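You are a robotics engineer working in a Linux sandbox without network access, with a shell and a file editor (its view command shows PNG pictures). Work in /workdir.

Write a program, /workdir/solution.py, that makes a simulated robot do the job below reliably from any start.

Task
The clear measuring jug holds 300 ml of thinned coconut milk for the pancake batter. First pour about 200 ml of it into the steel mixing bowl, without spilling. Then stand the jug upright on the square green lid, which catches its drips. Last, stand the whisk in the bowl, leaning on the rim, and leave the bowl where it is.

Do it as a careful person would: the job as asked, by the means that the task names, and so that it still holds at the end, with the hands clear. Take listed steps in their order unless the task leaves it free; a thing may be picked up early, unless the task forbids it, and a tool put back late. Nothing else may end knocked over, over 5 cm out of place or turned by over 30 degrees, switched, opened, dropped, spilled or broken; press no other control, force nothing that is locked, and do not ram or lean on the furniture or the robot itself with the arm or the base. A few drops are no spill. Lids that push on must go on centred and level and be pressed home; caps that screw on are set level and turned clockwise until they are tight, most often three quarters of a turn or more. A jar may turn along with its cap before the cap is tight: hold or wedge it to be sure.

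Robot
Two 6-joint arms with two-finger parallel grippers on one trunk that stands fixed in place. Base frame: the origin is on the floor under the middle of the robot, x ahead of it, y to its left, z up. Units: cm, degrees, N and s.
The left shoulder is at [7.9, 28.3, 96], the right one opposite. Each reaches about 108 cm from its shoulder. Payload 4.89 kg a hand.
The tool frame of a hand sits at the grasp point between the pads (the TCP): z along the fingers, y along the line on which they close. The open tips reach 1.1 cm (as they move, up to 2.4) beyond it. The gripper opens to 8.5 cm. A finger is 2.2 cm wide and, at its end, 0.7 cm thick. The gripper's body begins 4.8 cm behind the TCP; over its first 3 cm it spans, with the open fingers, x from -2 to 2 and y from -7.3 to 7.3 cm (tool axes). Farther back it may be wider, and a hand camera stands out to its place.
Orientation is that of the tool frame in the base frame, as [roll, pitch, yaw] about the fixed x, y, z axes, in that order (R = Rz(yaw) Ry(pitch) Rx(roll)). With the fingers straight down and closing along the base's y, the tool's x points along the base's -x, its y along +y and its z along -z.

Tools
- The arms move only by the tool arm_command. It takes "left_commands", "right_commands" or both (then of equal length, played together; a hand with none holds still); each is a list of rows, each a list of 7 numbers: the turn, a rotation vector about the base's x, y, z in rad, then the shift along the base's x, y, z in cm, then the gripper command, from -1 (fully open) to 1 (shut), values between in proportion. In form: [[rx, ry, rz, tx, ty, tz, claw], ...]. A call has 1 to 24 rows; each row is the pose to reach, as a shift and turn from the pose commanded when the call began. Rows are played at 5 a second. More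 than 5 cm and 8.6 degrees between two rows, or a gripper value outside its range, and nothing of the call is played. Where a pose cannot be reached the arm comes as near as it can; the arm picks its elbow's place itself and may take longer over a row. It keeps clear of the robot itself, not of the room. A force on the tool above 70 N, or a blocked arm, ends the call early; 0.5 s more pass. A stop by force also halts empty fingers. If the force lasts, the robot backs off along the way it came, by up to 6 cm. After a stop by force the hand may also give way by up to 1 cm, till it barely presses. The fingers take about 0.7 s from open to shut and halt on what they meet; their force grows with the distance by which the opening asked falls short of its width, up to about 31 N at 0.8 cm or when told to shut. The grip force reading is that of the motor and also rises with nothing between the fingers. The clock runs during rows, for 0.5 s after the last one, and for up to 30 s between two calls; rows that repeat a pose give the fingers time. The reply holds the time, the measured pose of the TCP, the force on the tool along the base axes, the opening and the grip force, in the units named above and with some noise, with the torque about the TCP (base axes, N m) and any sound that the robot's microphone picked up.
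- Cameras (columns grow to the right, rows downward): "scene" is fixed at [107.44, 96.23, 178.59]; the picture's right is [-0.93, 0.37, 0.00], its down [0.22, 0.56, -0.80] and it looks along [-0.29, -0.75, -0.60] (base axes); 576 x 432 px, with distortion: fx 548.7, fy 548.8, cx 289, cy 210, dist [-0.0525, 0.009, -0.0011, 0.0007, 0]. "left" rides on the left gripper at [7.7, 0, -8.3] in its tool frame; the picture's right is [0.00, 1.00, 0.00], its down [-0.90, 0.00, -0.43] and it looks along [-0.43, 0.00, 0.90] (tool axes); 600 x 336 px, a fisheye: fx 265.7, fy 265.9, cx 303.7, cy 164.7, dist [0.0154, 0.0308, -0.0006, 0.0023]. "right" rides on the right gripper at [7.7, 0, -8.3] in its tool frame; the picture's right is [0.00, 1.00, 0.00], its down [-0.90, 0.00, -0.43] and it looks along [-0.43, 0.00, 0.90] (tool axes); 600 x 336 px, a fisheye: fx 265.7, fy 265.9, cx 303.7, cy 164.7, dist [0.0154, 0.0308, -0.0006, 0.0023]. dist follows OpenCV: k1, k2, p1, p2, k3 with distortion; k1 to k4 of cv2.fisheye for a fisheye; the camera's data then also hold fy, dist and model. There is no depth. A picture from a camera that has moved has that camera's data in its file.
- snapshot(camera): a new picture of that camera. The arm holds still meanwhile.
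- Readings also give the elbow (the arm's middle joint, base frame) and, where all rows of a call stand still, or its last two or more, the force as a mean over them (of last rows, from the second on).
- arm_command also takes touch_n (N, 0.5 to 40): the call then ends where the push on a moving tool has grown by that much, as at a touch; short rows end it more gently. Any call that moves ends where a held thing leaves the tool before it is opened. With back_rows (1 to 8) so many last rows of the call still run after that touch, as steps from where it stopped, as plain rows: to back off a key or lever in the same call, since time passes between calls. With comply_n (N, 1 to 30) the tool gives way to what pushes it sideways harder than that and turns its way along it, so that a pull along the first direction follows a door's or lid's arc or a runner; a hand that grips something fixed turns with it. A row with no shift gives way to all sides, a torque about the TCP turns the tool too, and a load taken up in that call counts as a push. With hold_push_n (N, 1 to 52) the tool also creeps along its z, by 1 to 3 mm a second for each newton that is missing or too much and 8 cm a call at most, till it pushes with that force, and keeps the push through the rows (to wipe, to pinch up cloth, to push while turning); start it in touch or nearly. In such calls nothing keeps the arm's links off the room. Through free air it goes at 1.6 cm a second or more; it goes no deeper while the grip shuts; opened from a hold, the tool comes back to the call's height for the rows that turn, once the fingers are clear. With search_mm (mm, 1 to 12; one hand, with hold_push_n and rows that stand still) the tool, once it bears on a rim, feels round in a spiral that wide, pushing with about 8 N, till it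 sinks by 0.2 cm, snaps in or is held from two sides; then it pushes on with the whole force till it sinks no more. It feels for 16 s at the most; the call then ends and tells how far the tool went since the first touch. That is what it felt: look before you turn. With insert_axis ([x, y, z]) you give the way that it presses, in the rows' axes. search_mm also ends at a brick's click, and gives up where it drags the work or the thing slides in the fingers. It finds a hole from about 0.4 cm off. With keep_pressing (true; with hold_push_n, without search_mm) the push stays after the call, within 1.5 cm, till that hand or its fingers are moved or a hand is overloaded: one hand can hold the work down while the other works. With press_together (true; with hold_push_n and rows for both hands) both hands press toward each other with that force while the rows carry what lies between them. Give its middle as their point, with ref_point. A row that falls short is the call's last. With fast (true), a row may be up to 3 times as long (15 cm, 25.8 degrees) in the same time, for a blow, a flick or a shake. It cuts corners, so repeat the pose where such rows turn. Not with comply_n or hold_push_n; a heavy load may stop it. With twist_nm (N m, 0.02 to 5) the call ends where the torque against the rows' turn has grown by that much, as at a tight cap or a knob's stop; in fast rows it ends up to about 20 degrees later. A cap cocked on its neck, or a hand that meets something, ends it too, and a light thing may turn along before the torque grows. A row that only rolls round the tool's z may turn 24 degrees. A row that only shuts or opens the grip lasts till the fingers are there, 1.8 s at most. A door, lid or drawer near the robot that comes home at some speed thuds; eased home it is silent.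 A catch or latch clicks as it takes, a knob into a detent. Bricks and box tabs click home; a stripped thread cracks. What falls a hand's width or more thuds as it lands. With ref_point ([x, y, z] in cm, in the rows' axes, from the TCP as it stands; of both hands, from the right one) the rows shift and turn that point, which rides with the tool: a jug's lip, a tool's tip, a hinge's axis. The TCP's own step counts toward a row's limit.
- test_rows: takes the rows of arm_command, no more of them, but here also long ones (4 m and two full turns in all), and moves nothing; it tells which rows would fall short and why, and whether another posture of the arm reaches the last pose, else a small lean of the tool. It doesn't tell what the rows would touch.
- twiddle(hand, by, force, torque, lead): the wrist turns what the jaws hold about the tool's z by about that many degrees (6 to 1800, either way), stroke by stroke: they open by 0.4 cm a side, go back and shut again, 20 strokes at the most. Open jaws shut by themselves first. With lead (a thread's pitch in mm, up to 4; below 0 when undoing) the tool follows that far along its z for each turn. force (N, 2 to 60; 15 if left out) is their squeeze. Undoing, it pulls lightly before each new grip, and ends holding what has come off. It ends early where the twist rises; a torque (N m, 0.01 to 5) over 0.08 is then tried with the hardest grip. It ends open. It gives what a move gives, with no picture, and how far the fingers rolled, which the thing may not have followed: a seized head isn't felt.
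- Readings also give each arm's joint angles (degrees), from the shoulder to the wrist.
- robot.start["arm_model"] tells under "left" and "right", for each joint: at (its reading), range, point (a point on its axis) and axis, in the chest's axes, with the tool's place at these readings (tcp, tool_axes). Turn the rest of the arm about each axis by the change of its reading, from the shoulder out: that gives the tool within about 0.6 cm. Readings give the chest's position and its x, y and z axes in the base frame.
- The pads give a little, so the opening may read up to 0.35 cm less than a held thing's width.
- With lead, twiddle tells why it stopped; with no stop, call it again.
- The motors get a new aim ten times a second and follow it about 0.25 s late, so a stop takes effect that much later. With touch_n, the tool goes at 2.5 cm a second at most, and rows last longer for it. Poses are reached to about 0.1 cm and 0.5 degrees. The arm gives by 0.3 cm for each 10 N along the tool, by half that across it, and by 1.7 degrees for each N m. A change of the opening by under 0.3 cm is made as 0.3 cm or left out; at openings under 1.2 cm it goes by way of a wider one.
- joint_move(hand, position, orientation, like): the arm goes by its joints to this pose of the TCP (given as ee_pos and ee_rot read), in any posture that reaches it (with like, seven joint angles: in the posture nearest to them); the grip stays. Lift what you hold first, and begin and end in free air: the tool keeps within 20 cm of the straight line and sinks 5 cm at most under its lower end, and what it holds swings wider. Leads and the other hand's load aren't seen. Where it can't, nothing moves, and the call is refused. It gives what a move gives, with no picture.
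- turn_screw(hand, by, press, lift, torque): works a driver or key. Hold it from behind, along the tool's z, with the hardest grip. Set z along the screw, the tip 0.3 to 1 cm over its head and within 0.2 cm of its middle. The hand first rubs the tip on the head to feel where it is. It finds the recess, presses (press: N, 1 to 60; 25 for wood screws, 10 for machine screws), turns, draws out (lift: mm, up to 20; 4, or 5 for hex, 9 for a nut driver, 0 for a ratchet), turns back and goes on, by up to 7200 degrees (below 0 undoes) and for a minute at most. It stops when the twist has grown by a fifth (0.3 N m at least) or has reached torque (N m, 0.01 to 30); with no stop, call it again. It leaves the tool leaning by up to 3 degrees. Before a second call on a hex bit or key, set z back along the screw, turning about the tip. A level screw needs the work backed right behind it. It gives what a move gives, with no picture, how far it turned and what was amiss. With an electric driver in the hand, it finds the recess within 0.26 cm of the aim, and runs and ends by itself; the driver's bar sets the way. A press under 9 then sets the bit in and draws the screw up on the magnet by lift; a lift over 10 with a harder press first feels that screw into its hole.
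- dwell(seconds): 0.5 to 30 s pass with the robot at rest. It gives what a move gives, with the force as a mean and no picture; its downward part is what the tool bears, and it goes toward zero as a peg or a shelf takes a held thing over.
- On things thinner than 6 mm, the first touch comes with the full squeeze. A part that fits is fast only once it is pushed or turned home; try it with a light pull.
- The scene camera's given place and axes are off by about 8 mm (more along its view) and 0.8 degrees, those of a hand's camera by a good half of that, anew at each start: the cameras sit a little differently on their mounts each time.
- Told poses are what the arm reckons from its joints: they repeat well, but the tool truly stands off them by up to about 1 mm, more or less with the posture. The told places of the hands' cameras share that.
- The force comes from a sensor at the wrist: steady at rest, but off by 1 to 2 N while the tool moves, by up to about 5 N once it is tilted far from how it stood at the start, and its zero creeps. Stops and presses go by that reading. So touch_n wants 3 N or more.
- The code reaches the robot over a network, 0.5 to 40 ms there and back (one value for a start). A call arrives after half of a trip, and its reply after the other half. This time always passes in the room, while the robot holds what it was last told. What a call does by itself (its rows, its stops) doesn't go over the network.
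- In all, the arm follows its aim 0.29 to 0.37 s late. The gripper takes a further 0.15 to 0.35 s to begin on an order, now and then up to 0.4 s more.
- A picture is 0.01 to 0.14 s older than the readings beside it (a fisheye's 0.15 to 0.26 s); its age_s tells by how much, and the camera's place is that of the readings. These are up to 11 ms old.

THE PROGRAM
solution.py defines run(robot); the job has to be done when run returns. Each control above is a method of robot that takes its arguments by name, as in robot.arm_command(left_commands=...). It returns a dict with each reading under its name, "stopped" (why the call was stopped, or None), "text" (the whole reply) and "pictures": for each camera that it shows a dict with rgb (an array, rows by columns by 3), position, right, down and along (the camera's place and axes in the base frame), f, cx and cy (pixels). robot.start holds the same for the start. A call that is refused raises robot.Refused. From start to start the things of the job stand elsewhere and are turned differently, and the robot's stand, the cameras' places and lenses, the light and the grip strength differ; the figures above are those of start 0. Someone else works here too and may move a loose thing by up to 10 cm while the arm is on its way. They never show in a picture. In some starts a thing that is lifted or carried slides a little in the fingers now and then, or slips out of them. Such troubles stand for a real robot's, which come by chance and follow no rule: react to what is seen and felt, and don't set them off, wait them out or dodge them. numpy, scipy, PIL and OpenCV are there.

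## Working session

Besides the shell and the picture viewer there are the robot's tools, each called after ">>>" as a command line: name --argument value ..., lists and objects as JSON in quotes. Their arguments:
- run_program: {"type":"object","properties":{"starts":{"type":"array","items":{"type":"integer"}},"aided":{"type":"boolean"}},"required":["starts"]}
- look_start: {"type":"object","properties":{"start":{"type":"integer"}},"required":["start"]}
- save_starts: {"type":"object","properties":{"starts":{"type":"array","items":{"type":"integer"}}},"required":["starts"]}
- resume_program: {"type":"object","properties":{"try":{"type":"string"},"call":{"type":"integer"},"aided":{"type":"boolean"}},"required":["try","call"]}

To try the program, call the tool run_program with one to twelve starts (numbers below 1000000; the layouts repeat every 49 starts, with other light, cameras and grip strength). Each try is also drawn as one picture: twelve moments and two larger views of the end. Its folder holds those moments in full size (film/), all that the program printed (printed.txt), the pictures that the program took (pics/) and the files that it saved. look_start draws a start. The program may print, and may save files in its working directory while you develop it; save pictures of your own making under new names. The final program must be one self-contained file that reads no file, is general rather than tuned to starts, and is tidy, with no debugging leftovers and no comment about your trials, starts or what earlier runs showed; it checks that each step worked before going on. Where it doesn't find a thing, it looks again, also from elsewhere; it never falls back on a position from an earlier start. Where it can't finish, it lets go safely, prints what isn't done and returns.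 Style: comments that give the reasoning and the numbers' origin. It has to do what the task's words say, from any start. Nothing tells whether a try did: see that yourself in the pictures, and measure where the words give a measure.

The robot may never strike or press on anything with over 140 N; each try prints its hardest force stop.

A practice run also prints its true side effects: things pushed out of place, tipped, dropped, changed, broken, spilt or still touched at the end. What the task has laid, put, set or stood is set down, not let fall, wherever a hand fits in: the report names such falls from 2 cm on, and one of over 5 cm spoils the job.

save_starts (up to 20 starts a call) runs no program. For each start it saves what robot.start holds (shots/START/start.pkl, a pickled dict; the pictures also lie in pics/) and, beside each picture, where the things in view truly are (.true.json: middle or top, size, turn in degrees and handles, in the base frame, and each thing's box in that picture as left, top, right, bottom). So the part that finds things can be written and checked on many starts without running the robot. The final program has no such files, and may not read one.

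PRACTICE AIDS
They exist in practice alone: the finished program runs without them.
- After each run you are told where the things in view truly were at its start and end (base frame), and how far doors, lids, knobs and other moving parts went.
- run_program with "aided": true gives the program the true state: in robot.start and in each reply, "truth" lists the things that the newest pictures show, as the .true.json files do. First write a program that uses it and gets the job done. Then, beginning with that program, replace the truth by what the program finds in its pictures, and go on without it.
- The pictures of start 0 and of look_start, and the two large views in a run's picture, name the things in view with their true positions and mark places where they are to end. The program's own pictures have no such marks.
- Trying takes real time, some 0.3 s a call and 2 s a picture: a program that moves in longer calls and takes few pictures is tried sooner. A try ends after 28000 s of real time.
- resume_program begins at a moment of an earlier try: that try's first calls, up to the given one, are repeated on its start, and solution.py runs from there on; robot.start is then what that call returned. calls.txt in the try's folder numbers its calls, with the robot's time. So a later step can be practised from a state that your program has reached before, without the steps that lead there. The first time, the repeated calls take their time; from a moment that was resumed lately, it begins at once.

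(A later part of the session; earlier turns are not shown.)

>>> run_program --starts '[50,55,61,62,66,71,76,80,84,87,90,97]' --aided true

```text
start 50: the program ran to its end; ended at 266 s after 152 calls; force stops 0; side effects: none; picture: runs/021_start50/film.png
truly, at the start (base frame, cm): measuring jug middle [89.8, -4.1, 86.3], turned -168.0 degrees; steel mixing bowl middle [98.8, 23.8, 85.7], turned 177.0 degrees; green tub lid middle [70.4, -29.1, 80.5], turned 134.0 degrees; whisk middle [58.8, 8.1, 82.7], turned 67.0 degrees
truly, at the end (base frame, cm): measuring jug middle [69.7, -29.2, 86.9], turned 178.0 degrees; steel mixing bowl middle [98.8, 23.8, 85.7], turned 177.0 degrees; green tub lid middle [70.3, -29.2, 80.5], turned 134.0 degrees; whisk middle [93.0, 23.6, 90.0], turned 0.0 degrees; mixing bowl top [98.8, 23.8, 80.4], turned 177.0 degrees
truly, parts that move: kitchen scale tare button slides from 0 (shut) to 2 (open) mm: -0 at the start, -0 to -0 on the way, -0 at the end
h+2 tilt 0.0/0 303ml
  24 see whisk v0+7 0.49 err [ 0.01 -0.24  0.  ] h+1 tilt 0.0/0
  30 see jug v7+3 0.57 err [ 0.16 -0.14 -0.05] h+6 tilt 0.0/0 290ml
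  30 see jug v7+3 0.58 err [ 0.16 -0.13 -0.05] h+6 tilt 0.0/0 291ml
  36 held v10 0.46 err [ 0.29 -0.19 -0.51] h+5 tilt 2.0/1 was 0.0 slid 0.6 w0.76 290ml 
  45 see bowl v11+3 0.56 err [-0.09 -0.44  0.  ] h+0 tilt 0.0/0
  45 see bowl v11+3 0.56 err [-0.09 -0.45  0.  ] h+0 tilt 0.0/0
  50 held v14 0.57 err [-0.03 -0.06 -0.47] h+8 tilt 44.4/46 was 42.0 slid 1.2 w0.6 294ml exp 300 [289, 289, 290, 293, 293, 294]
  pour at 62.3
  56 held v15 0.57 err [ 0.04 -0.2  -0.56] h+8 tilt 42.6/43 was 42.0 slid 1.4 w0.6 146ml exp 150 [143, 145, 145, 145, 146, 146]
  pour at 64.9
  62 held v16 0.57 err [-0.02 -0.25 -0.45] h+9 tilt 42.0/43 was 42.0 slid 1.3 w0.6 113ml exp 112 [111, 111, 112, 113, 113, 113]
  pour at 65.8
  68 held v17 0.57 err [-0.04 -0.22 -0.51] h+8 tilt 42.4/43 was 42.0 slid 1.3 w0.6 99ml exp 102 [97, 98, 98, 99, 99, 99]
  77 see lid v18+3 0.81 err [ 0.01 -0.12  0.05] h+0 tilt 0.0/0
  77 see lid v18+3 0.81 err [ 0.01 -0.12  0.05] h+0 tilt 0.0/0
  81 held v21 0.47 err [ 0.13 -0.02 -0.33] h+2 tilt 2.4/2 was 0.0 slid 2.1 w0.52 77ml 
   stop 83 stopped in row 9 (left hand): the force on the tool changed by as much as was asked; the commanded pose now li
  89 see stacked jug v22+3 0.59 err [0.11 0.02 0.08] h-1 tilt 2.8/2 73ml
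  89 see stacked lid v22+3 0.32 err [-0.04 -0.04  0.05] h+1 tilt 0.0/0
  95 see whisk v25+3 0.29 NO err [ 0.17 -0.65  0.  ] h-1 tilt 0.0/0
  95 see whisk v25+3 0.29 NO err [ 0.19 -0.68  0.  ] h-1 tilt 0.0/0
  121 see bowl v28+7 0.70 err [-0.11 -0.2   0.  ] h+0 tilt 0.0/0
  121 see stacked lid v28+7 0.42 err [-0.04 -0.12  0.05] h+1 tilt 0.0/0
  121 see stacked jug v28+7 0.64 err [ 0.13 -0.01  0.01] h-0 tilt 3.4/2 82ml
  121 see stacked jug v28+7 0.64 err [ 0.12 -0.    0.05] h-0 tilt 3.6/2 81ml
  121 see whisk v28+7 0.49 err [-0.04 -0.23  0.  ] h+1 tilt 0.0/0
  130 see held whisk v35+3 0.11 NO err [ 0.08 -0.79 -0.91] h-1 tilt 2.0/0
  136 see bowl v38+3 0.64 err [-0.06 -0.28  0.  ] h+0 tilt 0.0/0
  136 see bowl v38+3 0.64 err [-0.06 -0.27  0.  ] h+0 tilt 0.0/0
  142 see held whisk v41+3 0.15 NO err [ 0.09  0.07 -0.34] h+1 tilt 41.4/42
  150 see bowl v44+3 0.58 err [-0.52 -0.69  0.  ] h+0 tilt 0.0/0
  150 see bowl v44+3 0.58 err [-0.52 -0.7   0.  ] h+0 tilt 0.0/0
  150 see leaning whisk v44+3 0.32 err [ 0.19 -0.49 -0.29] h-11 tilt 38.6/40
Done, with 201 ml poured.
time 266.4 cpu 50 calls 152

start 55: the program ran to its end; ended at 266 s after 165 calls; force stops 0; side effects: none; picture: runs/021_start55/film.png
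truly, at the start (base frame, cm): measuring jug middle [95.0, 21.0, 86.3], turned -3.0 degrees; steel mixing bowl middle [83.0, 48.3, 85.7], turned -70.0 degrees; green tub lid middle [62.5, -30.7, 80.5], turned -16.0 degrees; whisk middle [61.8, 3.9, 82.7], turned 127.0 degrees; mixing bowl top [83.0, 48.3, 80.4], turned -70.0 degrees
truly, at the end (base frame, cm): measuring jug middle [61.3, -30.5, 87.0], turned 179.0 degrees; steel mixing bowl middle [81.5, 48.5, 85.7], turned -72.0 degrees; green tub lid middle [62.5, -30.7, 80.5], turned -16.0 degrees; whisk middle [86.9, 47.1, 90.1], turned 167.0 degrees
truly, parts that move: kitchen scale tare button slides from 0 (shut) to 2 (open) mm: -0 at the start, -0 to -0 on the way, -0 at the end
5 -0.13 -0.05] h-3 tilt 0.0/0 291ml
  55 see jug v15+3 0.44 err [ 0.14 -0.04 -0.05] h-2 tilt 0.0/0 300ml
  55 see jug v15+3 0.44 err [ 0.14 -0.03 -0.05] h-2 tilt 0.0/0 299ml
  61 held v18 0.59 err [-0.05 -0.05 -0.06] h-2 tilt 1.3/1 was 0.0 slid 0.1 w0.61 304ml 
  67 see bowl v19+3 0.85 err [ 0.05 -0.03  0.  ] h+0 tilt 0.0/0
  67 see bowl v19+3 0.85 err [ 0.06 -0.03  0.  ] h+0 tilt 0.0/0
  72 held v22 0.48 err [ 0.19 -0.13 -0.04] h-2 tilt 40.9/41 was 42.0 slid 0.3 w0.61 276ml exp 300 [272, 288, 289, 273, 275, 276]
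  pour at 62.3
  78 held v23 0.51 err [-0.05  0.02 -0.2 ] h+0 tilt 41.6/43 was 42.0 slid 0.2 w0.61 148ml exp 150 [145, 146, 148, 148, 149, 151]
  pour at 65.0
  84 held v24 0.47 err [-0.02 -0.02 -0.27] h+1 tilt 42.3/44 was 42.0 slid 0.3 w0.61 103ml exp 112 [97, 98, 99, 101, 103, 103]
  91 see lid v25+3 0.93 err [ 0.12 -0.02  0.05] h+0 tilt 0.0/0
  91 see lid v25+3 0.93 err [ 0.12 -0.01  0.05] h+1 tilt 0.0/0
  95 held v28 0.45 err [ 0.64 -0.16 -0.76] h-1 tilt 2.6/1 was 0.0 slid 1.0 w0.61 56ml 
   stop 97 stopped in row 11 (left hand): the force on the tool changed by as much as was asked; the commanded pose now l
  103 see stacked jug v29+3 0.51 err [ 0.09  0.1  -0.06] h-3 tilt 4.0/3 97ml
  103 see stacked lid v29+3 0.36 err [0.06 0.03 0.05] h+0 tilt 0.0/0
  110 see whisk v32+3 0.46 err [ 0.27 -0.05  0.  ] h+1 tilt 0.0/0
  110 see whisk v32+3 0.46 err [ 0.32 -0.03  0.  ] h+1 tilt 0.0/0
  118 see held whisk v35+3 0.27 err [ 0.76 -0.73 -0.13] h+1 tilt 2.5/0
  124 see bowl v38+3 0.53 err [ 0.13 -0.02  0.  ] h+0 tilt 0.0/0
  124 see bowl v38+3 0.53 err [ 0.12 -0.01  0.  ] h+0 tilt 0.0/0
  130 see held whisk v41+3 0.20 err [ 1.68 -0.17  0.57] h-1 tilt 40.4/43
   stop 132 stopped in row 5 (left hand): the force on the tool changed by as much as was asked; the commanded pose now li
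   MOVED steel mixing bowl [83.0, 48.3, 85.7] [81.5, 48.5, 85.7]
  138 see bowl v44+3 0.55 err [ 0.13 -0.05  0.  ] h+0 tilt 0.0/0
  138 see bowl v44+3 0.55 err [ 0.12 -0.04  0.  ] h+0 tilt 0.0/0
  138 see leaning whisk v44+3 0.42 err [ 1.19 -0.42 -0.2 ] h+1 tilt 41.4/37
  163 see bowl v47+7 0.75 err [ 0.06 -0.06  0.  ] h+0 tilt 0.0/0
  163 see stacked lid v47+7 0.38 err [0.09 0.01 0.05] h+0 tilt 0.0/0
  163 see stacked jug v47+7 0.57 err [ 0.23 -0.08 -0.08] h+1 tilt 3.8/3 94ml
  163 see stacked jug v47+7 0.57 err [ 0.23 -0.05 -0.  ] h+1 tilt 4.0/3 90ml
  163 see leaning whisk v47+7 0.43 err [0.17 0.04 0.29] h+1 tilt 36.9/37
Done, with 197 ml poured.
time 265.8 cpu 47 calls 165

start 61: the program ran to its end; ended at 253 s after 154 calls; force stops 0; side effects: none; picture: runs/021_start61/film.png
truly, at the start (base frame, cm): measuring jug middle [88.4, -9.4, 86.3], turned 77.0 degrees; steel mixing bowl middle [84.2, 41.0, 85.7], turned 65.0 degrees; green tub lid middle [70.1, -41.3, 80.5], turned -118.0 degrees; whisk middle [59.3, 12.3, 82.7], turned -98.0 degrees; mixing bowl top [84.2, 41.0, 80.4], turned 65.0 degrees
truly, at the end (base frame, cm): measuring jug middle [69.5, -41.5, 87.0], turned 164.0 degrees; steel mixing bowl middle [84.2, 40.9, 85.7], turned 64.0 degrees; green tub lid middle [70.1, -41.5, 80.5], turned -118.0 degrees; whisk middle [84.5, 46.4, 90.2], turned -91.0 degrees; mixing bowl top [84.2, 40.9, 80.4], turned 64.0 degrees
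truly, parts that move: kitchen scale tare button slides from 0 (shut) to 2 (open) mm: -0 at the start, -0 to -0 on the way, -0 at the end
d v11 0.53 err [ 0.22 -0.01 -0.  ] h+2 tilt 3.7/1 was 0.0 slid 0.3 w0.55 277ml 
   stop 47 stopped in row 7 (right hand): the force on the tool changed by as much as was asked; the commanded pose now l
  53 see jug v12+3 0.41 err [ 0.09 -0.02 -0.05] h+2 tilt 0.0/0 304ml
  53 see jug v12+3 0.41 err [ 0.09 -0.02 -0.05] h+2 tilt 0.0/0 305ml
  63 see jug v15+3 0.46 err [-0.02  0.21 -0.05] h+1 tilt 0.0/0 299ml
  63 see jug v15+3 0.45 err [-0.01  0.25 -0.05] h-1 tilt 0.0/0 300ml
  69 held v18 0.71 err [-0.04  0.21  0.05] h+0 tilt 2.3/1 was 0.0 slid -0.0 w0.7 301ml 
  75 see bowl v19+3 0.68 err [-0.1   0.08  0.  ] h+0 tilt 0.0/0
  75 see bowl v19+3 0.68 err [-0.1   0.08  0.  ] h+0 tilt 0.0/0
  80 held v22 0.59 err [-0.06  0.3  -0.11] h+3 tilt 41.8/43 was 42.0 slid 0.1 w0.7 279ml exp 300 [272, 274, 278, 279, 281, 284]
  pour at 62.3
  86 held v23 0.66 err [-0.04  0.24 -0.02] h+2 tilt 42.5/43 was 42.0 slid -0.1 w0.66 140ml exp 150 [139, 140, 140, 142, 146, 147]
  pour at 64.7
  92 held v24 0.64 err [-0.14  0.26 -0.09] h+2 tilt 41.2/43 was 42.0 slid 0.1 w0.66 112ml exp 110 [107, 108, 111, 109, 110, 112]
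  pour at 65.5
  98 held v25 0.64 err [-0.17  0.31 -0.08] h+1 tilt 41.7/43 was 42.0 slid 0.1 w0.66 93ml exp 102 [92, 93, 93, 93, 93, 94]
  105 see lid v26+3 0.78 err [0.03 0.01 0.05] h-1 tilt 0.0/0
  105 see lid v26+3 0.78 err [0.03 0.   0.05] h-1 tilt 0.0/0
  109 held v29 0.56 err [ 0.04  0.27 -0.  ] h+1 tilt 1.0/2 was 0.0 slid -0.0 w0.66 86ml 
   stop 111 stopped in row 8 (left hand): the force on the tool changed by as much as was asked; the commanded pose now li
  117 see stacked jug v30+3 0.55 err [ 0.1   0.27 -0.19] h+1 tilt 1.6/0 88ml
  117 see stacked lid v30+3 0.29 err [0.06 0.04 0.05] h-1 tilt 0.0/0
  123 see whisk v33+3 0.34 err [-0.23  0.17  0.  ] h-1 tilt 0.0/0
  123 see whisk v33+3 0.34 err [0.12 1.66 0.  ] h-0 tilt 0.0/0
  131 see held whisk v36+3 0.30 err [-0.12  0.27 -0.31] h-0 tilt 2.4/0
  137 see bowl v39+3 0.74 err [0.11 0.02 0.  ] h+0 tilt 0.0/0
  137 see bowl v39+3 0.74 err [0.11 0.03 0.  ] h+0 tilt 0.0/0
  143 see held whisk v42+3 0.29 err [-0.13  0.88 -0.27] h-0 tilt 40.0/38
   stop 145 stopped in row 5 (left hand): the force on the tool changed by as much as was asked; the commanded pose now li
  151 see bowl v45+3 0.74 err [0.14 0.12 0.  ] h+0 tilt 0.0/0
  151 see bowl v45+3 0.74 err [0.14 0.12 0.  ] h+0 tilt 0.0/0
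  151 see leaning whisk v45+3 0.35 err [1.06 0.96 0.1 ] h+12 tilt 39.3/35
Done, with 207 ml poured.
time 252.8 cpu 37 calls 154

start 62: the program ran to its end; ended at 300 s after 183 calls; force stops 0; side effects: none; picture: runs/021_start62/film.png
truly, at the start (base frame, cm): measuring jug middle [83.7, -16.5, 86.3], turned -12.0 degrees; steel mixing bowl middle [85.2, 8.9, 85.7], turned 4.0 degrees; green tub lid middle [64.6, -27.4, 80.5], turned 135.0 degrees; whisk middle [60.5, 10.7, 82.7], turned 64.0 degrees; mixing bowl top [85.2, 8.9, 80.4], turned 4.0 degrees
truly, at the end (base frame, cm): measuring jug middle [64.6, -28.2, 87.0], turned -88.0 degrees; steel mixing bowl middle [85.2, 9.0, 85.7], turned 4.0 degrees; green tub lid middle [64.6, -27.4, 80.5], turned 135.0 degrees; whisk middle [84.4, 3.5, 90.3], turned 91.0 degrees; mixing bowl top [85.2, 9.0, 80.4], turned 4.0 degrees
truly, parts that move: kitchen timer dial turns from 0 (shut) to 355 (open) degrees: 0 at the start, 0 to 0 on the way, 0 at the end
ilt 0.0/0
  74 see bowl v19+3 0.80 err [-0.17  0.01  0.  ] h+0 tilt 0.0/0
  79 held v22 0.61 err [-0.18  0.07 -0.25] h-2 tilt 42.2/43 was 42.0 slid 1.2 w0.6 289ml exp 300 [286, 287, 287, 289, 289, 291]
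  pour at 62.3
  85 held v23 0.62 err [-0.07  0.03 -0.28] h-3 tilt 41.5/43 was 42.0 slid 1.3 w0.6 150ml exp 150 [148, 149, 149, 150, 150, 150]
  pour at 65.2
  91 held v24 0.65 err [-0.2  -0.06 -0.22] h-3 tilt 42.8/44 was 42.0 slid 1.1 w0.6 104ml exp 113 [104, 104, 104, 105, 105, 105]
  98 see lid v25+3 0.85 err [-0.14  0.09  0.05] h+0 tilt 0.0/0
  98 see lid v25+3 0.85 err [-0.14  0.09  0.05] h+0 tilt 0.0/0
  102 held v28 0.63 err [-0.15  0.16 -0.29] h-3 tilt 2.6/3 was 0.0 slid 1.4 w0.56 102ml 
   stop 104 stopped in row 9 (left hand): the force on the tool changed by as much as was asked; the commanded pose now li
  110 see stacked jug v29+3 0.55 err [-0.21  0.19 -0.13] h-4 tilt 1.2/0 91ml
  110 see stacked lid v29+3 0.33 err [-0.2   0.06  0.05] h-0 tilt 0.0/0
  116 see whisk v32+3 0.40 err [-0.2  -0.09  0.  ] h+2 tilt 0.0/0
  116 see whisk v32+3 0.40 err [-0.22 -0.09  0.  ] h+2 tilt 0.0/0
   stop 120 stopped in row 4 (left hand): the held thing left the tool; the commanded pose is now the measured one
Trouble: the left arm stopped: stopped in row 4 (left hand): the held thing left the tool; the commanded pose is now the measured one.
  146 see bowl v35+7 0.73 err [-0.21  0.01  0.  ] h+0 tilt 0.0/0
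  146 see stacked lid v35+7 0.40 err [-0.2   0.02  0.05] h-0 tilt 0.0/0
  146 see stacked jug v35+7 0.62 err [ 0.04  0.07 -0.06] h+1 tilt 1.4/0 88ml
  146 see stacked jug v35+7 0.63 err [0.03 0.09 0.03] h+1 tilt 1.4/0 83ml
  146 see whisk v35+7 0.49 err [-0.22 -0.05  0.  ] h-1 tilt 0.0/0
  153 see whisk v42+3 0.43 err [-0.18 -0.07  0.  ] h+1 tilt 0.0/0
  153 see whisk v42+3 0.43 err [-0.18 -0.08  0.  ] h+1 tilt 0.0/0
  161 see held whisk v45+3 0.34 err [ 0.03 -0.17  0.32] h-0 tilt 1.6/4
  167 see bowl v48+3 0.77 err [-0.18 -0.    0.  ] h+0 tilt 0.0/0
  167 see bowl v48+3 0.77 err [-0.18 -0.    0.  ] h+0 tilt 0.0/0
  173 see held whisk v51+3 0.28 err [ 0.14 -0.21  0.85] h-3 tilt 41.5/49
   stop 175 stopped in row 4 (left hand): the force on the tool changed by as much as was asked; the commanded pose now li
  181 see bowl v54+3 0.61 err [-0.19 -0.02  0.  ] h+0 tilt 0.0/0
  181 see bowl v54+3 0.61 err [-0.19 -0.02  0.  ] h+0 tilt 0.0/0
  181 see leaning whisk v54+3 0.42 err [-0.18 -0.45 -0.9 ] h+5 tilt 41.9/35
Done, with 196 ml poured.
time 300.4 cpu 52 calls 183

start 66: the program ran to its end; ended at 232 s after 149 calls; force stops 0; side effects: none; picture: runs/021_start66/film.png
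truly, at the start (base frame, cm): measuring jug middle [83.4, -13.6, 86.3], turned 80.0 degrees; steel mixing bowl middle [78.4, 19.1, 85.7], turned -27.0 degrees; green tub lid middle [63.0, -34.1, 80.5], turned 17.0 degrees; whisk middle [57.1, -9.2, 82.6], turned -33.0 degrees; mixing bowl top [78.4, 19.1, 80.4], turned -27.0 degrees
truly, at the end (base frame, cm): measuring jug middle [62.6, -34.3, 87.0], turned -180.0 degrees; steel mixing bowl middle [78.7, 19.1, 85.7], turned -27.0 degrees; green tub lid middle [63.2, -34.2, 80.5], turned 17.0 degrees; whisk middle [72.9, 19.3, 90.1], turned -2.0 degrees; mixing bowl top [78.7, 19.1, 80.4], turned -27.0 degrees
truly, parts that move: kitchen scale tare button slides from 0 (shut) to 2 (open) mm: -0 at the start, -0 to -0 on the way, -0 at the end
.47 err [ 0.25  0.14 -0.05] h+1 tilt 0.0/0 290ml
  40 held v10 0.55 err [ 0.02  0.1  -0.3 ] h-1 tilt 0.4/1 was 0.0 slid 0.3 w0.6 319ml 
  46 held v11 0.52 err [0.2  0.07 0.05] h+1 tilt 0.9/0 was 0.0 slid -0.3 w0.6 295ml 
   stop 48 stopped in row 7 (right hand): the force on the tool changed by as much as was asked; the commanded pose now l
  54 see jug v12+3 0.42 err [ 0.26  0.07 -0.05] h+0 tilt 0.0/0 297ml
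  54 see jug v12+3 0.43 err [ 0.66  0.8  -0.05] h-82 tilt 0.0/0 298ml
  64 see jug v15+3 0.50 err [ 0.29  0.18 -0.05] h+2 tilt 0.0/0 292ml
  64 see jug v15+3 0.50 err [ 0.28  0.17 -0.05] h+2 tilt 0.0/0 291ml
  70 held v18 0.55 err [ 0.75  0.09 -0.66] h-0 tilt 4.0/0 was 0.0 slid 1.1 w0.6 273ml 
  76 see bowl v19+3 0.56 err [-0.02  0.16  0.  ] h+0 tilt 0.0/0
  76 see bowl v19+3 0.56 err [-0.02  0.16  0.  ] h+0 tilt 0.0/0
  81 held v22 0.60 err [ 0.16  0.16 -0.51] h+1 tilt 43.7/46 was 42.0 slid 0.4 w0.6 287ml exp 300 [285, 287, 287, 288, 291, 292]
  pour at 62.3
  87 held v23 0.59 err [ 0.13  0.26 -0.3 ] h+0 tilt 43.0/44 was 42.0 slid 0.1 w0.6 129ml exp 150 [126, 125, 127, 129, 129, 129]
  pour at 64.0
  93 held v24 0.58 err [0.1  0.35 0.03] h-1 tilt 43.5/43 was 42.0 slid -0.2 w0.6 107ml exp 107 [102, 102, 105, 105, 106, 107]
  100 see lid v25+3 0.79 err [0.37 0.12 0.05] h+1 tilt 0.0/0
  100 see lid v25+3 0.79 err [0.37 0.11 0.05] h+1 tilt 0.0/0
  104 held v28 0.46 err [ 0.07  0.29 -0.1 ] h-1 tilt 0.8/1 was 0.0 slid 0.0 w0.6 126ml 
   stop 106 stopped in row 8 (left hand): the force on the tool changed by as much as was asked; the commanded pose now li
  112 see stacked jug v29+3 0.57 err [ 0.38  0.24 -0.22] h-1 tilt 1.9/1 91ml
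  112 see stacked lid v29+3 0.29 err [0.38 0.06 0.05] h+0 tilt 0.0/0
  119 see whisk v32+3 0.37 err [0.21 0.13 0.1 ] h+1 tilt 0.0/0
  119 see whisk v32+3 0.37 err [0.19 0.14 0.1 ] h+1 tilt 0.0/0
  127 see held whisk v35+3 0.27 err [-0.41  0.22  0.22] h+1 tilt 0.5/1
  133 see bowl v38+3 0.66 err [0.08 0.04 0.  ] h+0 tilt 0.0/0
  133 see bowl v38+3 0.66 err [0.07 0.04 0.  ] h+0 tilt 0.0/0
  139 see held whisk v41+3 0.17 NO err [ 0.25 -0.26  0.3 ] h+0 tilt 35.1/39
   stop 141 stopped in row 5 (left hand): the force on the tool changed by as much as was asked; the commanded pose now li
  147 see bowl v44+3 0.62 err [0.09 0.05 0.  ] h+0 tilt 0.0/0
  147 see bowl v44+3 0.62 err [0.1  0.05 0.  ] h+0 tilt 0.0/0
  147 see leaning whisk v44+3 0.37 err [ 0.03 -0.09 -0.86] h-3 tilt 40.3/39
Done, with 193 ml poured.
time 232.4 cpu 40 calls 149

start 71: the program ran to its end; ended at 248 s after 152 calls; force stops 0; side effects: none; picture: runs/021_start71/film.png
truly, at the start (base frame, cm): measuring jug middle [90.8, -6.0, 86.3], turned -15.0 degrees; steel mixing bowl middle [96.2, 34.3, 85.7], turned -73.0 degrees; green tub lid middle [67.3, -20.7, 80.5], turned -60.0 degrees; whisk middle [68.4, 12.1, 82.7], turned 111.0 degrees; mixing bowl top [96.2, 34.3, 80.4], turned -73.0 degrees
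truly, at the end (base frame, cm): measuring jug middle [67.6, -21.5, 87.0], turned -74.0 degrees; steel mixing bowl middle [96.1, 34.4, 85.7], turned -73.0 degrees; green tub lid middle [67.4, -20.8, 80.5], turned -59.0 degrees; whisk middle [100.7, 31.6, 90.2], turned 147.0 degrees; mixing bowl top [96.1, 34.4, 80.4], turned -73.0 degrees
8] h-2 tilt 0.3/1 was 0.0 slid -0.2 w0.49 302ml 
   stop 46 stopped in row 7 (right hand): the force on the tool changed by as much as was asked; the commanded pose now l
  52 see jug v12+3 0.49 err [ 0.03 -0.1  -0.05] h-3 tilt 0.0/0 294ml
  52 see jug v12+3 0.48 err [-0.9   0.74 -0.05] h-174 tilt 0.0/0 293ml
  61 see jug v15+3 0.43 err [-0.07  0.05 -0.05] h-3 tilt 0.0/0 308ml
  61 see jug v15+3 0.43 err [-0.26  1.09 -0.05] h+108 tilt 0.0/0 310ml
  67 held v18 0.50 err [-0.25  0.16  0.08] h-2 tilt 2.2/1 was 0.0 slid 0.1 w0.56 275ml 
  73 see bowl v19+3 0.70 err [-0.22  0.21  0.  ] h+0 tilt 0.0/0
  73 see bowl v19+3 0.70 err [-0.22  0.21  0.  ] h+0 tilt 0.0/0
  78 held v22 0.58 err [-0.33  0.28 -0.02] h+0 tilt 41.0/42 was 42.0 slid -0.0 w0.56 297ml exp 300 [297, 297, 300, 297, 297, 298]
  pour at 62.3
  84 held v23 0.54 err [-0.25  0.24 -0.11] h-2 tilt 43.2/43 was 42.0 slid -0.1 w0.56 142ml exp 150 [138, 138, 139, 141, 141, 142]
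  pour at 64.7
  90 held v24 0.54 err [-0.28  0.13 -0.03] h-3 tilt 42.3/42 was 42.0 slid -0.1 w0.56 117ml exp 111 [114, 114, 116, 116, 117, 117]
  pour at 66.0
  96 held v25 0.55 err [-0.24  0.21 -0.08] h-3 tilt 41.9/42 was 42.0 slid -0.1 w0.56 107ml exp 102 [105, 105, 105, 106, 106, 107]
  103 see lid v26+3 0.86 err [0.05 0.1  0.05] h+2 tilt 0.0/0
  103 see lid v26+3 0.86 err [0.04 0.11 0.05] h+2 tilt 0.0/0
  107 held v29 0.45 err [-0.2   0.27 -0.04] h-2 tilt 0.1/1 was 0.0 slid 0.0 w0.56 98ml 
   stop 109 stopped in row 8 (left hand): the force on the tool changed by as much as was asked; the commanded pose now li
  115 see stacked jug v30+3 0.55 err [-0.04  0.27  0.09] h-0 tilt 1.3/0 88ml
  115 see stacked lid v30+3 0.38 err [0.15 0.05 0.05] h-1 tilt 0.0/0
  122 see whisk v33+3 0.40 err [-0.05  0.11  0.  ] h+2 tilt 0.0/0
  122 see whisk v33+3 0.40 err [-0.03  0.12  0.  ] h+2 tilt 0.0/0
  130 see held whisk v36+3 0.29 err [-0.05 -0.16 -0.1 ] h+1 tilt 1.6/0
  136 see bowl v39+3 0.65 err [-0.11  0.15  0.  ] h+0 tilt 0.0/0
  136 see bowl v39+3 0.65 err [-0.11  0.15  0.  ] h+0 tilt 0.0/0
  142 see held whisk v42+3 0.31 err [ 0.35 -0.17 -0.06] h+3 tilt 40.3/42
   stop 144 stopped in row 5 (left hand): the force on the tool changed by as much as was asked; the commanded pose now li
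  150 see bowl v45+3 0.51 err [ 0.18 -0.13  0.  ] h+0 tilt 0.0/0
  150 see bowl v45+3 0.51 err [ 0.17 -0.15  0.  ] h+0 tilt 0.0/0
  150 see leaning whisk v45+3 0.37 err [-0.02  0.22 -0.06] h+3 tilt 35.7/35
Done, with 193 ml poured.
time 247.7 cpu 34 calls 152

start 76: the program ran to its end; ended at 302 s after 176 calls; force stops 0; side effects: none; picture: runs/021_start76/film.png
truly, at the start (base frame, cm): measuring jug middle [92.0, -16.5, 86.3], turned -155.0 degrees; steel mixing bowl middle [100.4, 24.6, 85.7], turned 28.0 degrees; green tub lid middle [66.6, -30.2, 80.5], turned -70.0 degrees; whisk middle [67.9, 7.5, 82.7], turned 64.0 degrees; mixing bowl top [100.4, 24.6, 80.4], turned 28.0 degrees
truly, at the end (base frame, cm): measuring jug middle [66.7, -30.9, 87.0], turned -88.0 degrees; steel mixing bowl middle [100.4, 24.6, 85.7], turned 28.0 degrees; green tub lid middle [66.6, -30.2, 80.5], turned -70.0 degrees; whisk middle [94.7, 24.8, 90.2], turned -1.0 degrees; mixing bowl top [100.4, 24.6, 80.4], turned 28.0 degrees
truly, parts that move: kitchen scale tare button slides from 0 (shut) to 2 (open) mm: -0 at the start, -0 to -0 on the way, -0 at the end
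row 8 (right hand): the force on the tool changed by as much as was asked; the commanded pose now l
  53 see jug v12+3 0.47 err [ 0.18  0.03 -0.05] h+2 tilt 0.0/0 299ml
  53 see jug v12+3 0.47 err [ 0.18  0.03 -0.05] h+3 tilt 0.0/0 299ml
  63 see jug v15+3 0.47 err [ 0.06  0.05 -0.05] h+2 tilt 0.0/0 301ml
  63 see jug v15+3 0.50 err [ 0.14  1.05 -0.05] h+106 tilt 0.0/0 301ml
  69 held v18 0.61 err [ 0.    0.19 -0.22] h-1 tilt 1.7/0 was 0.0 slid 0.3 w0.75 282ml 
  75 see bowl v19+3 0.86 err [0.05 0.08 0.  ] h+0 tilt 0.0/0
  75 see bowl v19+3 0.86 err [0.05 0.08 0.  ] h+0 tilt 0.0/0
  80 held v22 0.58 err [-0.08  0.09 -0.19] h-1 tilt 41.6/42 was 42.0 slid 0.1 w0.75 297ml exp 300 [295, 297, 297, 299, 300, 305]
  pour at 62.3
  86 held v23 0.58 err [-0.03  0.12 -0.3 ] h-1 tilt 41.7/43 was 42.0 slid 0.2 w0.75 150ml exp 150 [149, 150, 150, 151, 151, 151]
  pour at 65.2
  92 held v24 0.60 err [-0.1   0.1  -0.22] h-2 tilt 42.5/43 was 42.0 slid 0.1 w0.75 105ml exp 113 [105, 105, 106, 105, 106, 106]
  99 see lid v25+3 0.91 err [0.05 0.16 0.05] h+0 tilt 0.0/0
  99 see lid v25+3 0.91 err [0.05 0.16 0.05] h+0 tilt 0.0/0
  103 held v28 0.59 err [-0.03  0.26 -0.32] h-3 tilt 0.4/1 was 0.0 slid 0.3 w0.75 95ml 
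   stop 105 stopped in row 10 (left hand): the force on the tool changed by as much as was asked; the commanded pose now l
  111 see stacked jug v29+3 0.53 err [-0.25  0.13  0.04] h-3 tilt 2.3/0 101ml
  111 see stacked lid v29+3 0.39 err [0.06 0.08 0.05] h-0 tilt 0.0/0
  119 see whisk v32+3 0.27 NO err [ 0.56 -0.16  0.  ] h+2 tilt 0.0/0
  119 see whisk v32+3 0.25 NO err [ 0.75 -0.38  0.  ] h+4 tilt 0.0/0
  145 see bowl v35+7 0.63 err [0.02 0.08 0.  ] h+0 tilt 0.0/0
  145 see stacked lid v35+7 0.39 err [0.06 0.1  0.05] h+1 tilt 0.0/0
  145 see stacked jug v35+7 0.60 err [-0.09  0.14 -0.  ] h+0 tilt 1.8/0 91ml
  145 see stacked jug v35+7 0.60 err [-0.09  0.16  0.05] h-0 tilt 1.7/0 89ml
  145 see whisk v35+7 0.46 err [ 0.17 -0.08  0.  ] h+1 tilt 0.0/0
  154 see held whisk v42+3 0.07 NO err [ 0.07  0.02 -0.11] h+1 tilt 0.7/0
  160 see bowl v45+3 0.68 err [0.06 0.05 0.  ] h+0 tilt 0.0/0
  160 see bowl v45+3 0.68 err [0.05 0.04 0.  ] h+0 tilt 0.0/0
  166 see held whisk v48+3 0.21 err [-0.02 -0.04 -0.41] h+1 tilt 40.9/40
  174 see bowl v51+3 0.67 err [0.01 0.08 0.  ] h+0 tilt 0.0/0
  174 see bowl v51+3 0.67 err [-0.    0.08  0.  ] h+0 tilt 0.0/0
  174 see leaning whisk v51+3 0.39 err [-0.03 -0.07 -0.51] h+1 tilt 39.5/37
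Done, with 195 ml poured.
time 301.9 cpu 53 calls 176

start 80: the program ran to its end; ended at 218 s after 142 calls; force stops 0; side effects: none; picture: runs/021_start80/film.png
truly, at the start (base frame, cm): measuring jug middle [99.7, 0.8, 86.3], turned -14.0 degrees; steel mixing bowl middle [90.7, 31.2, 85.7], turned 83.0 degrees; green tub lid middle [58.7, -21.2, 80.5], turned -147.0 degrees; whisk middle [72.7, 1.9, 82.7], turned 134.0 degrees; mixing bowl top [90.7, 31.2, 80.4], turned 83.0 degrees
truly, at the end (base frame, cm): measuring jug middle [59.0, -21.9, 87.0], turned -73.0 degrees; steel mixing bowl middle [90.7, 31.2, 85.7], turned 83.0 degrees; green tub lid middle [58.7, -21.3, 80.5], turned -147.0 degrees; whisk middle [95.7, 28.4, 90.1], turned 148.0 degrees; mixing bowl top [90.7, 31.2, 80.4], turned 83.0 degrees
/0
  30 see jug v7+3 0.47 err [ 0.09 -0.02 -0.05] h+2 tilt 0.0/0 304ml
  30 see jug v7+3 0.48 err [-1.15  0.03 -0.05] h-161 tilt 0.0/0 303ml
  36 held v10 0.58 err [-0.1  -0.02  0.3 ] h+0 tilt 1.2/0 was 0.0 slid -0.3 w0.72 279ml 
  41 held v11 0.47 err [-0.01  0.07  0.12] h-0 tilt 0.7/1 was 0.0 slid 0.2 w0.67 286ml 
   stop 43 stopped in row 8 (left hand): the force on the tool changed by as much as was asked; the commanded pose now li
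  49 see jug v12+3 0.43 err [ 0.01  0.02 -0.05] h+0 tilt 0.0/0 305ml
  49 see jug v12+3 0.46 err [-0.08  1.14 -0.05] h+130 tilt 0.0/0 304ml
  57 see jug v15+3 0.41 err [-0.07 -0.09 -0.05] h-3 tilt 0.0/0 306ml
  57 see jug v15+3 0.41 err [-0.08 -0.1  -0.05] h-3 tilt 0.0/0 305ml
  63 held v18 0.55 err [-0.17 -0.12 -0.12] h-3 tilt 1.0/1 was 0.0 slid 0.1 w0.55 318ml 
  69 see bowl v19+3 0.71 err [-0.07 -0.08  0.  ] h+0 tilt 0.0/0
  69 see bowl v19+3 0.71 err [-0.07 -0.1   0.  ] h+0 tilt 0.0/0
  74 held v22 0.54 err [-0.26  0.1  -0.15] h+1 tilt 40.2/42 was 42.0 slid 0.2 w0.55 289ml exp 300 [280, 280, 281, 282, 289, 332]
  pour at 62.3
  80 held v23 0.51 err [-0.19 -0.01 -0.14] h+1 tilt 42.2/44 was 42.0 slid 0.2 w0.55 139ml exp 150 [132, 136, 137, 137, 139, 139]
  pour at 64.6
  86 held v24 0.51 err [-0.31 -0.09  0.2 ] h-3 tilt 44.0/44 was 42.0 slid -0.2 w0.55 106ml exp 110 [103, 104, 104, 105, 106, 106]
  93 see lid v25+3 0.89 err [-0.04 -0.09  0.05] h+0 tilt 0.0/0
  93 see lid v25+3 0.89 err [-0.04 -0.08  0.05] h+0 tilt 0.0/0
  97 held v28 0.47 err [-0.16 -0.01 -0.19] h-2 tilt 1.4/1 was 0.0 slid 0.2 w0.48 107ml 
   stop 99 stopped in row 9 (left hand): the force on the tool changed by as much as was asked; the commanded pose now li
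  105 see stacked jug v29+3 0.53 err [ 0.01 -0.17 -0.1 ] h-3 tilt 2.0/0 98ml
  105 see stacked lid v29+3 0.40 err [ 0.05 -0.08  0.05] h-1 tilt 0.0/0
  112 see whisk v32+3 0.46 err [ 0.17 -0.04  0.  ] h+2 tilt 0.0/0
  112 see whisk v32+3 0.46 err [ 0.2  -0.01  0.  ] h+1 tilt 0.0/0
  120 see held whisk v35+3 0.31 err [0.09 0.   0.21] h+1 tilt 0.1/0
  126 see bowl v38+3 0.63 err [ 0.   -0.06  0.  ] h+0 tilt 0.0/0
  126 see bowl v38+3 0.63 err [-0.   -0.05  0.  ] h+0 tilt 0.0/0
  132 see held whisk v41+3 0.25 err [ 0.25 -0.31 -0.09] h+2 tilt 39.0/40
  140 see bowl v44+3 0.53 err [-0.03  0.05  0.  ] h+0 tilt 0.0/0
  140 see bowl v44+3 0.53 err [-0.03  0.04  0.  ] h+0 tilt 0.0/0
  140 see leaning whisk v44+3 0.39 err [ 0.06 -0.01  0.15] h+2 tilt 38.3/38
Done, with 194 ml poured.
time 218.3 cpu 38 calls 142

start 84: the program ran to its end; ended at 285 s after 172 calls; force stops 0; side effects: none; picture: runs/021_start84/film.png
truly, at the start (base frame, cm): measuring jug middle [97.7, 4.5, 86.3], turned -13.0 degrees; steel mixing bowl middle [100.8, 30.4, 85.7], turned 112.0 degrees; green tub lid middle [71.6, -12.1, 80.5], turned -152.0 degrees; whisk middle [72.4, 21.3, 82.7], turned -99.0 degrees; mixing bowl top [100.8, 30.4, 80.4], turned 112.0 degrees
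truly, at the end (base frame, cm): measuring jug middle [72.0, -12.9, 87.0], turned -72.0 degrees; steel mixing bowl middle [100.8, 30.4, 85.7], turned 112.0 degrees; green tub lid middle [71.7, -12.2, 80.5], turned -152.0 degrees; whisk middle [96.3, 32.9, 90.3], turned -29.0 degrees; mixing bowl top [100.8, 30.4, 80.4], turned 112.0 degrees
truly, parts that move: kitchen scale tare button slides from 0 (shut) to 2 (open) mm: -0 at the start, -0 to -0 on the way, -0 at the end
.05] h-1 tilt 0.0/0 292ml
  49 see jug v12+3 0.38 err [-0.7  -0.15 -0.05] h-72 tilt 0.0/0 293ml
  56 see jug v15+3 0.42 err [-0.13 -0.12 -0.05] h-2 tilt 0.0/0 291ml
  56 see jug v15+3 0.42 err [-0.13 -0.13 -0.05] h-2 tilt 0.0/0 290ml
  62 held v18 0.58 err [-0.3  -0.15 -0.14] h-3 tilt 1.3/0 was 0.0 slid 0.1 w0.67 307ml 
  68 see bowl v19+3 0.70 err [-0.11 -0.26  0.  ] h+0 tilt 0.0/0
  68 see bowl v19+3 0.70 err [-0.11 -0.27  0.  ] h+0 tilt 0.0/0
  73 held v22 0.65 err [-0.2  -0.16 -0.38] h-3 tilt 40.3/41 was 42.0 slid 0.4 w0.67 288ml exp 300 [286, 287, 287, 288, 287, 288]
  pour at 62.3
  79 held v23 0.64 err [-0.12 -0.35 -0.58] h-4 tilt 41.6/43 was 42.0 slid 0.6 w0.72 150ml exp 150 [149, 149, 150, 150, 150, 151]
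  pour at 65.2
  85 held v24 0.65 err [-0.16 -0.32 -0.46] h-4 tilt 42.6/43 was 42.0 slid 0.5 w0.67 107ml exp 113 [106, 106, 106, 107, 107, 108]
  92 see lid v25+3 0.85 err [-0.07 -0.09  0.05] h-0 tilt 0.0/0
  92 see lid v25+3 0.85 err [-0.08 -0.08  0.05] h-1 tilt 0.0/0
  96 held v28 0.70 err [-0.24  0.11 -0.5 ] h-3 tilt 1.1/1 was 0.0 slid 0.5 w0.67 92ml 
   stop 98 stopped in row 10 (left hand): the force on the tool changed by as much as was asked; the commanded pose now l
  104 see stacked jug v29+3 0.55 err [-0.35  0.04  0.07] h-4 tilt 2.0/0 82ml
  104 see stacked lid v29+3 0.39 err [ 0.04 -0.19  0.05] h-1 tilt 0.0/0
  113 see whisk v32+3 0.30 NO err [ 0.1  -0.14  0.  ] h-2 tilt 0.0/0
  113 see whisk v32+3 0.29 NO err [ 0.1 -0.1  0. ] h-3 tilt 0.0/0
  139 see bowl v35+7 0.66 err [-0.17 -0.2   0.  ] h+0 tilt 0.0/0
  139 see stacked lid v35+7 0.39 err [-0.01 -0.13  0.05] h-0 tilt 0.0/0
  139 see stacked jug v35+7 0.60 err [ 0.09 -0.09 -0.07] h-0 tilt 1.1/0 97ml
  139 see stacked jug v35+7 0.60 err [ 0.14 -0.04 -0.05] h+4 tilt 1.4/0 96ml
  139 see whisk v35+7 0.41 err [-0.1  -0.18  0.  ] h+1 tilt 0.0/0
  148 see held whisk v42+3 0.26 err [-0.3  -0.04 -0.93] h+1 tilt 0.5/0
  154 see bowl v45+3 0.59 err [-0.17 -0.14  0.  ] h+0 tilt 0.0/0
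  154 see bowl v45+3 0.59 err [-0.16 -0.15  0.  ] h+0 tilt 0.0/0
  160 see held whisk v48+3 0.25 err [-0.44  0.03  0.13] h+2 tilt 34.3/41
   stop 162 stopped in row 5 (left hand): the force on the tool changed by as much as was asked; the commanded pose now li
  168 see bowl v51+3 0.59 err [-0.19 -0.07  0.  ] h+0 tilt 0.0/0
  168 see bowl v51+3 0.59 err [-0.19 -0.07  0.  ] h+0 tilt 0.0/0
  168 see leaning whisk v51+3 0.35 err [-0.56 -0.27 -0.46] h-1 tilt 33.5/33
Done, with 193 ml poured.
time 284.7 cpu 50 calls 172

start 87: the program ran to its end; ended at 241 s after 151 calls; force stops 0; side effects: none; picture: runs/021_start87/film.png
truly, at the start (base frame, cm): measuring jug middle [91.3, -4.9, 86.3], turned -6.0 degrees; steel mixing bowl middle [96.6, 20.3, 85.7], turned -24.0 degrees; green tub lid middle [63.2, -38.1, 80.5], turned -7.0 degrees; whisk middle [74.7, -6.1, 82.7], turned 91.0 degrees; mixing bowl top [96.6, 20.3, 80.4], turned -24.0 degrees
truly, at the end (base frame, cm): measuring jug middle [64.0, -37.9, 87.0], turned -1.0 degrees; steel mixing bowl middle [96.6, 20.3, 85.7], turned -24.0 degrees; green tub lid middle [63.3, -38.0, 80.5], turned -7.0 degrees; whisk middle [101.4, 17.5, 90.2], turned 150.0 degrees; mixing bowl top [96.6, 20.3, 80.4], turned -24.0 degrees
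.02 -0.12] h-1 tilt 0.6/1 was 0.0 slid 0.0 w0.48 310ml 
   stop 45 stopped in row 9 (left hand): the force on the tool changed by as much as was asked; the commanded pose now li
  51 see jug v12+3 0.53 err [ 0.13 -0.09 -0.05] h-1 tilt 0.0/0 289ml
  51 see jug v12+3 0.53 err [ 0.14 -0.1  -0.05] h-1 tilt 0.0/0 288ml
  59 see jug v15+3 0.48 err [ 0.03 -0.03 -0.05] h+1 tilt 0.0/0 293ml
  59 see jug v15+3 0.48 err [ 0.03 -0.01 -0.05] h+1 tilt 0.0/0 292ml
  65 held v18 0.60 err [ 0.03 -0.03 -0.09] h-0 tilt 0.7/0 was 0.0 slid -0.0 w0.76 293ml 
  71 see bowl v19+3 0.55 err [-0.16 -0.11  0.  ] h+0 tilt 0.0/0
  71 see bowl v19+3 0.55 err [-0.18 -0.13  0.  ] h+0 tilt 0.0/0
  76 held v22 0.50 err [ 0.06 -0.02 -0.36] h+1 tilt 40.8/41 was 42.0 slid 0.3 w0.76 292ml exp 300 [288, 289, 309, 292, 311, 312]
  pour at 62.3
  82 held v23 0.54 err [-0.09 -0.06 -0.13] h+1 tilt 42.5/43 was 42.0 slid 0.1 w0.76 148ml exp 150 [146, 148, 148, 149, 150, 150]
  pour at 65.0
  88 held v24 0.58 err [-0.02  0.03 -0.2 ] h+0 tilt 41.8/42 was 42.0 slid 0.2 w0.76 115ml exp 112 [113, 113, 114, 114, 115, 115]
  pour at 66.1
  94 held v25 0.59 err [-0.1   0.03 -0.17] h+1 tilt 41.8/43 was 42.0 slid 0.2 w0.76 102ml exp 102 [100, 100, 100, 101, 102, 102]
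  101 see lid v26+3 0.88 err [0.14 0.09 0.05] h+0 tilt 0.0/0
  101 see lid v26+3 0.88 err [0.14 0.09 0.05] h+1 tilt 0.0/0
  105 held v29 0.50 err [-0.07 -0.07 -0.34] h-0 tilt 0.7/1 was 0.0 slid 0.2 w0.76 84ml 
   stop 107 stopped in row 9 (left hand): the force on the tool changed by as much as was asked; the commanded pose now li
  113 see stacked jug v30+3 0.52 err [-0.02  0.14  0.09] h+2 tilt 1.9/0 80ml
  113 see stacked lid v30+3 0.41 err [0.09 0.08 0.05] h+0 tilt 0.0/0
  121 see whisk v33+3 0.37 err [ 0.05 -0.13  0.  ] h+2 tilt 0.0/0
  121 see whisk v33+3 0.37 err [ 0.05 -0.12  0.  ] h+2 tilt 0.0/0
  129 see held whisk v36+3 0.29 err [-0.07 -0.13  0.14] h+2 tilt 0.7/0
  135 see bowl v39+3 0.79 err [-0.02 -0.05  0.  ] h+0 tilt 0.0/0
  135 see bowl v39+3 0.79 err [-0.02 -0.05  0.  ] h+0 tilt 0.0/0
  141 see held whisk v42+3 0.30 err [ 0.52 -0.27 -0.28] h+1 tilt 37.9/39
   stop 143 stopped in row 5 (left hand): the force on the tool changed by as much as was asked; the commanded pose now li
  149 see bowl v45+3 0.62 err [-0.04 -0.04  0.  ] h+0 tilt 0.0/0
  149 see bowl v45+3 0.62 err [-0.05 -0.05  0.  ] h+0 tilt 0.0/0
  149 see leaning whisk v45+3 0.47 err [ 0.34 -0.51 -0.24] h+4 tilt 37.4/36
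Done, with 198 ml poured.
time 240.6 cpu 38 calls 151

start 90: the program ran to its end; ended at 174 s after 114 calls; force stops 0; side effects: none; picture: runs/021_start90/film.png
truly, at the start (base frame, cm): measuring jug middle [81.5, 11.3, 86.3], turned -80.0 degrees; steel mixing bowl middle [88.1, 44.9, 85.7], turned -102.0 degrees; green tub lid middle [57.6, -42.7, 80.5], turned 80.0 degrees; whisk middle [61.5, 11.6, 82.7], turned 89.0 degrees; mixing bowl top [88.1, 44.9, 80.4], turned -102.0 degrees
truly, at the end (base frame, cm): measuring jug middle [57.0, -42.5, 87.0], turned 149.0 degrees; steel mixing bowl middle [87.9, 45.1, 85.7], turned -102.0 degrees; green tub lid middle [57.6, -42.7, 80.5], turned 80.0 degrees; whisk middle [91.7, 41.6, 90.4], turned 134.0 degrees; mixing bowl top [87.9, 45.1, 80.4], turned -102.0 degrees
  24 see bowl v0+7 0.86 err [0.07 0.14 0.  ] h+0 tilt 0.0/0
  24 see lid v0+7 1.00 err [-0.02 -0.23  0.05] h-0 tilt 0.0/0
  24 see jug v0+7 0.57 err [ 0.3  -0.05 -0.05] h-0 tilt 0.0/0 301ml
  24 see jug v0+7 0.57 err [ 0.3  -0.06 -0.05] h-1 tilt 0.0/0 300ml
  24 see whisk v0+7 0.50 err [ 0.17 -0.09  0.  ] h+2 tilt 0.0/0
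  32 see jug v7+3 0.49 err [ 0.05  0.02 -0.05] h-2 tilt 0.0/0 297ml
  32 see jug v7+3 0.50 err [ 0.07  0.05 -0.05] h+0 tilt 0.0/0 296ml
  38 held v10 0.70 err [-0.13  0.09  0.14] h-1 tilt 1.5/0 was 0.0 slid -0.0 w0.56 273ml 
  44 see bowl v11+3 0.77 err [0.12 0.11 0.  ] h+0 tilt 0.0/0
  44 see bowl v11+3 0.77 err [0.12 0.11 0.  ] h+0 tilt 0.0/0
  49 held v14 0.53 err [-0.19  0.3  -0.4 ] h+1 tilt 38.5/42 was 42.0 slid 0.4 w0.52 303ml exp 300 [297, 297, 299, 299, 303, 303]
  pour at 62.3
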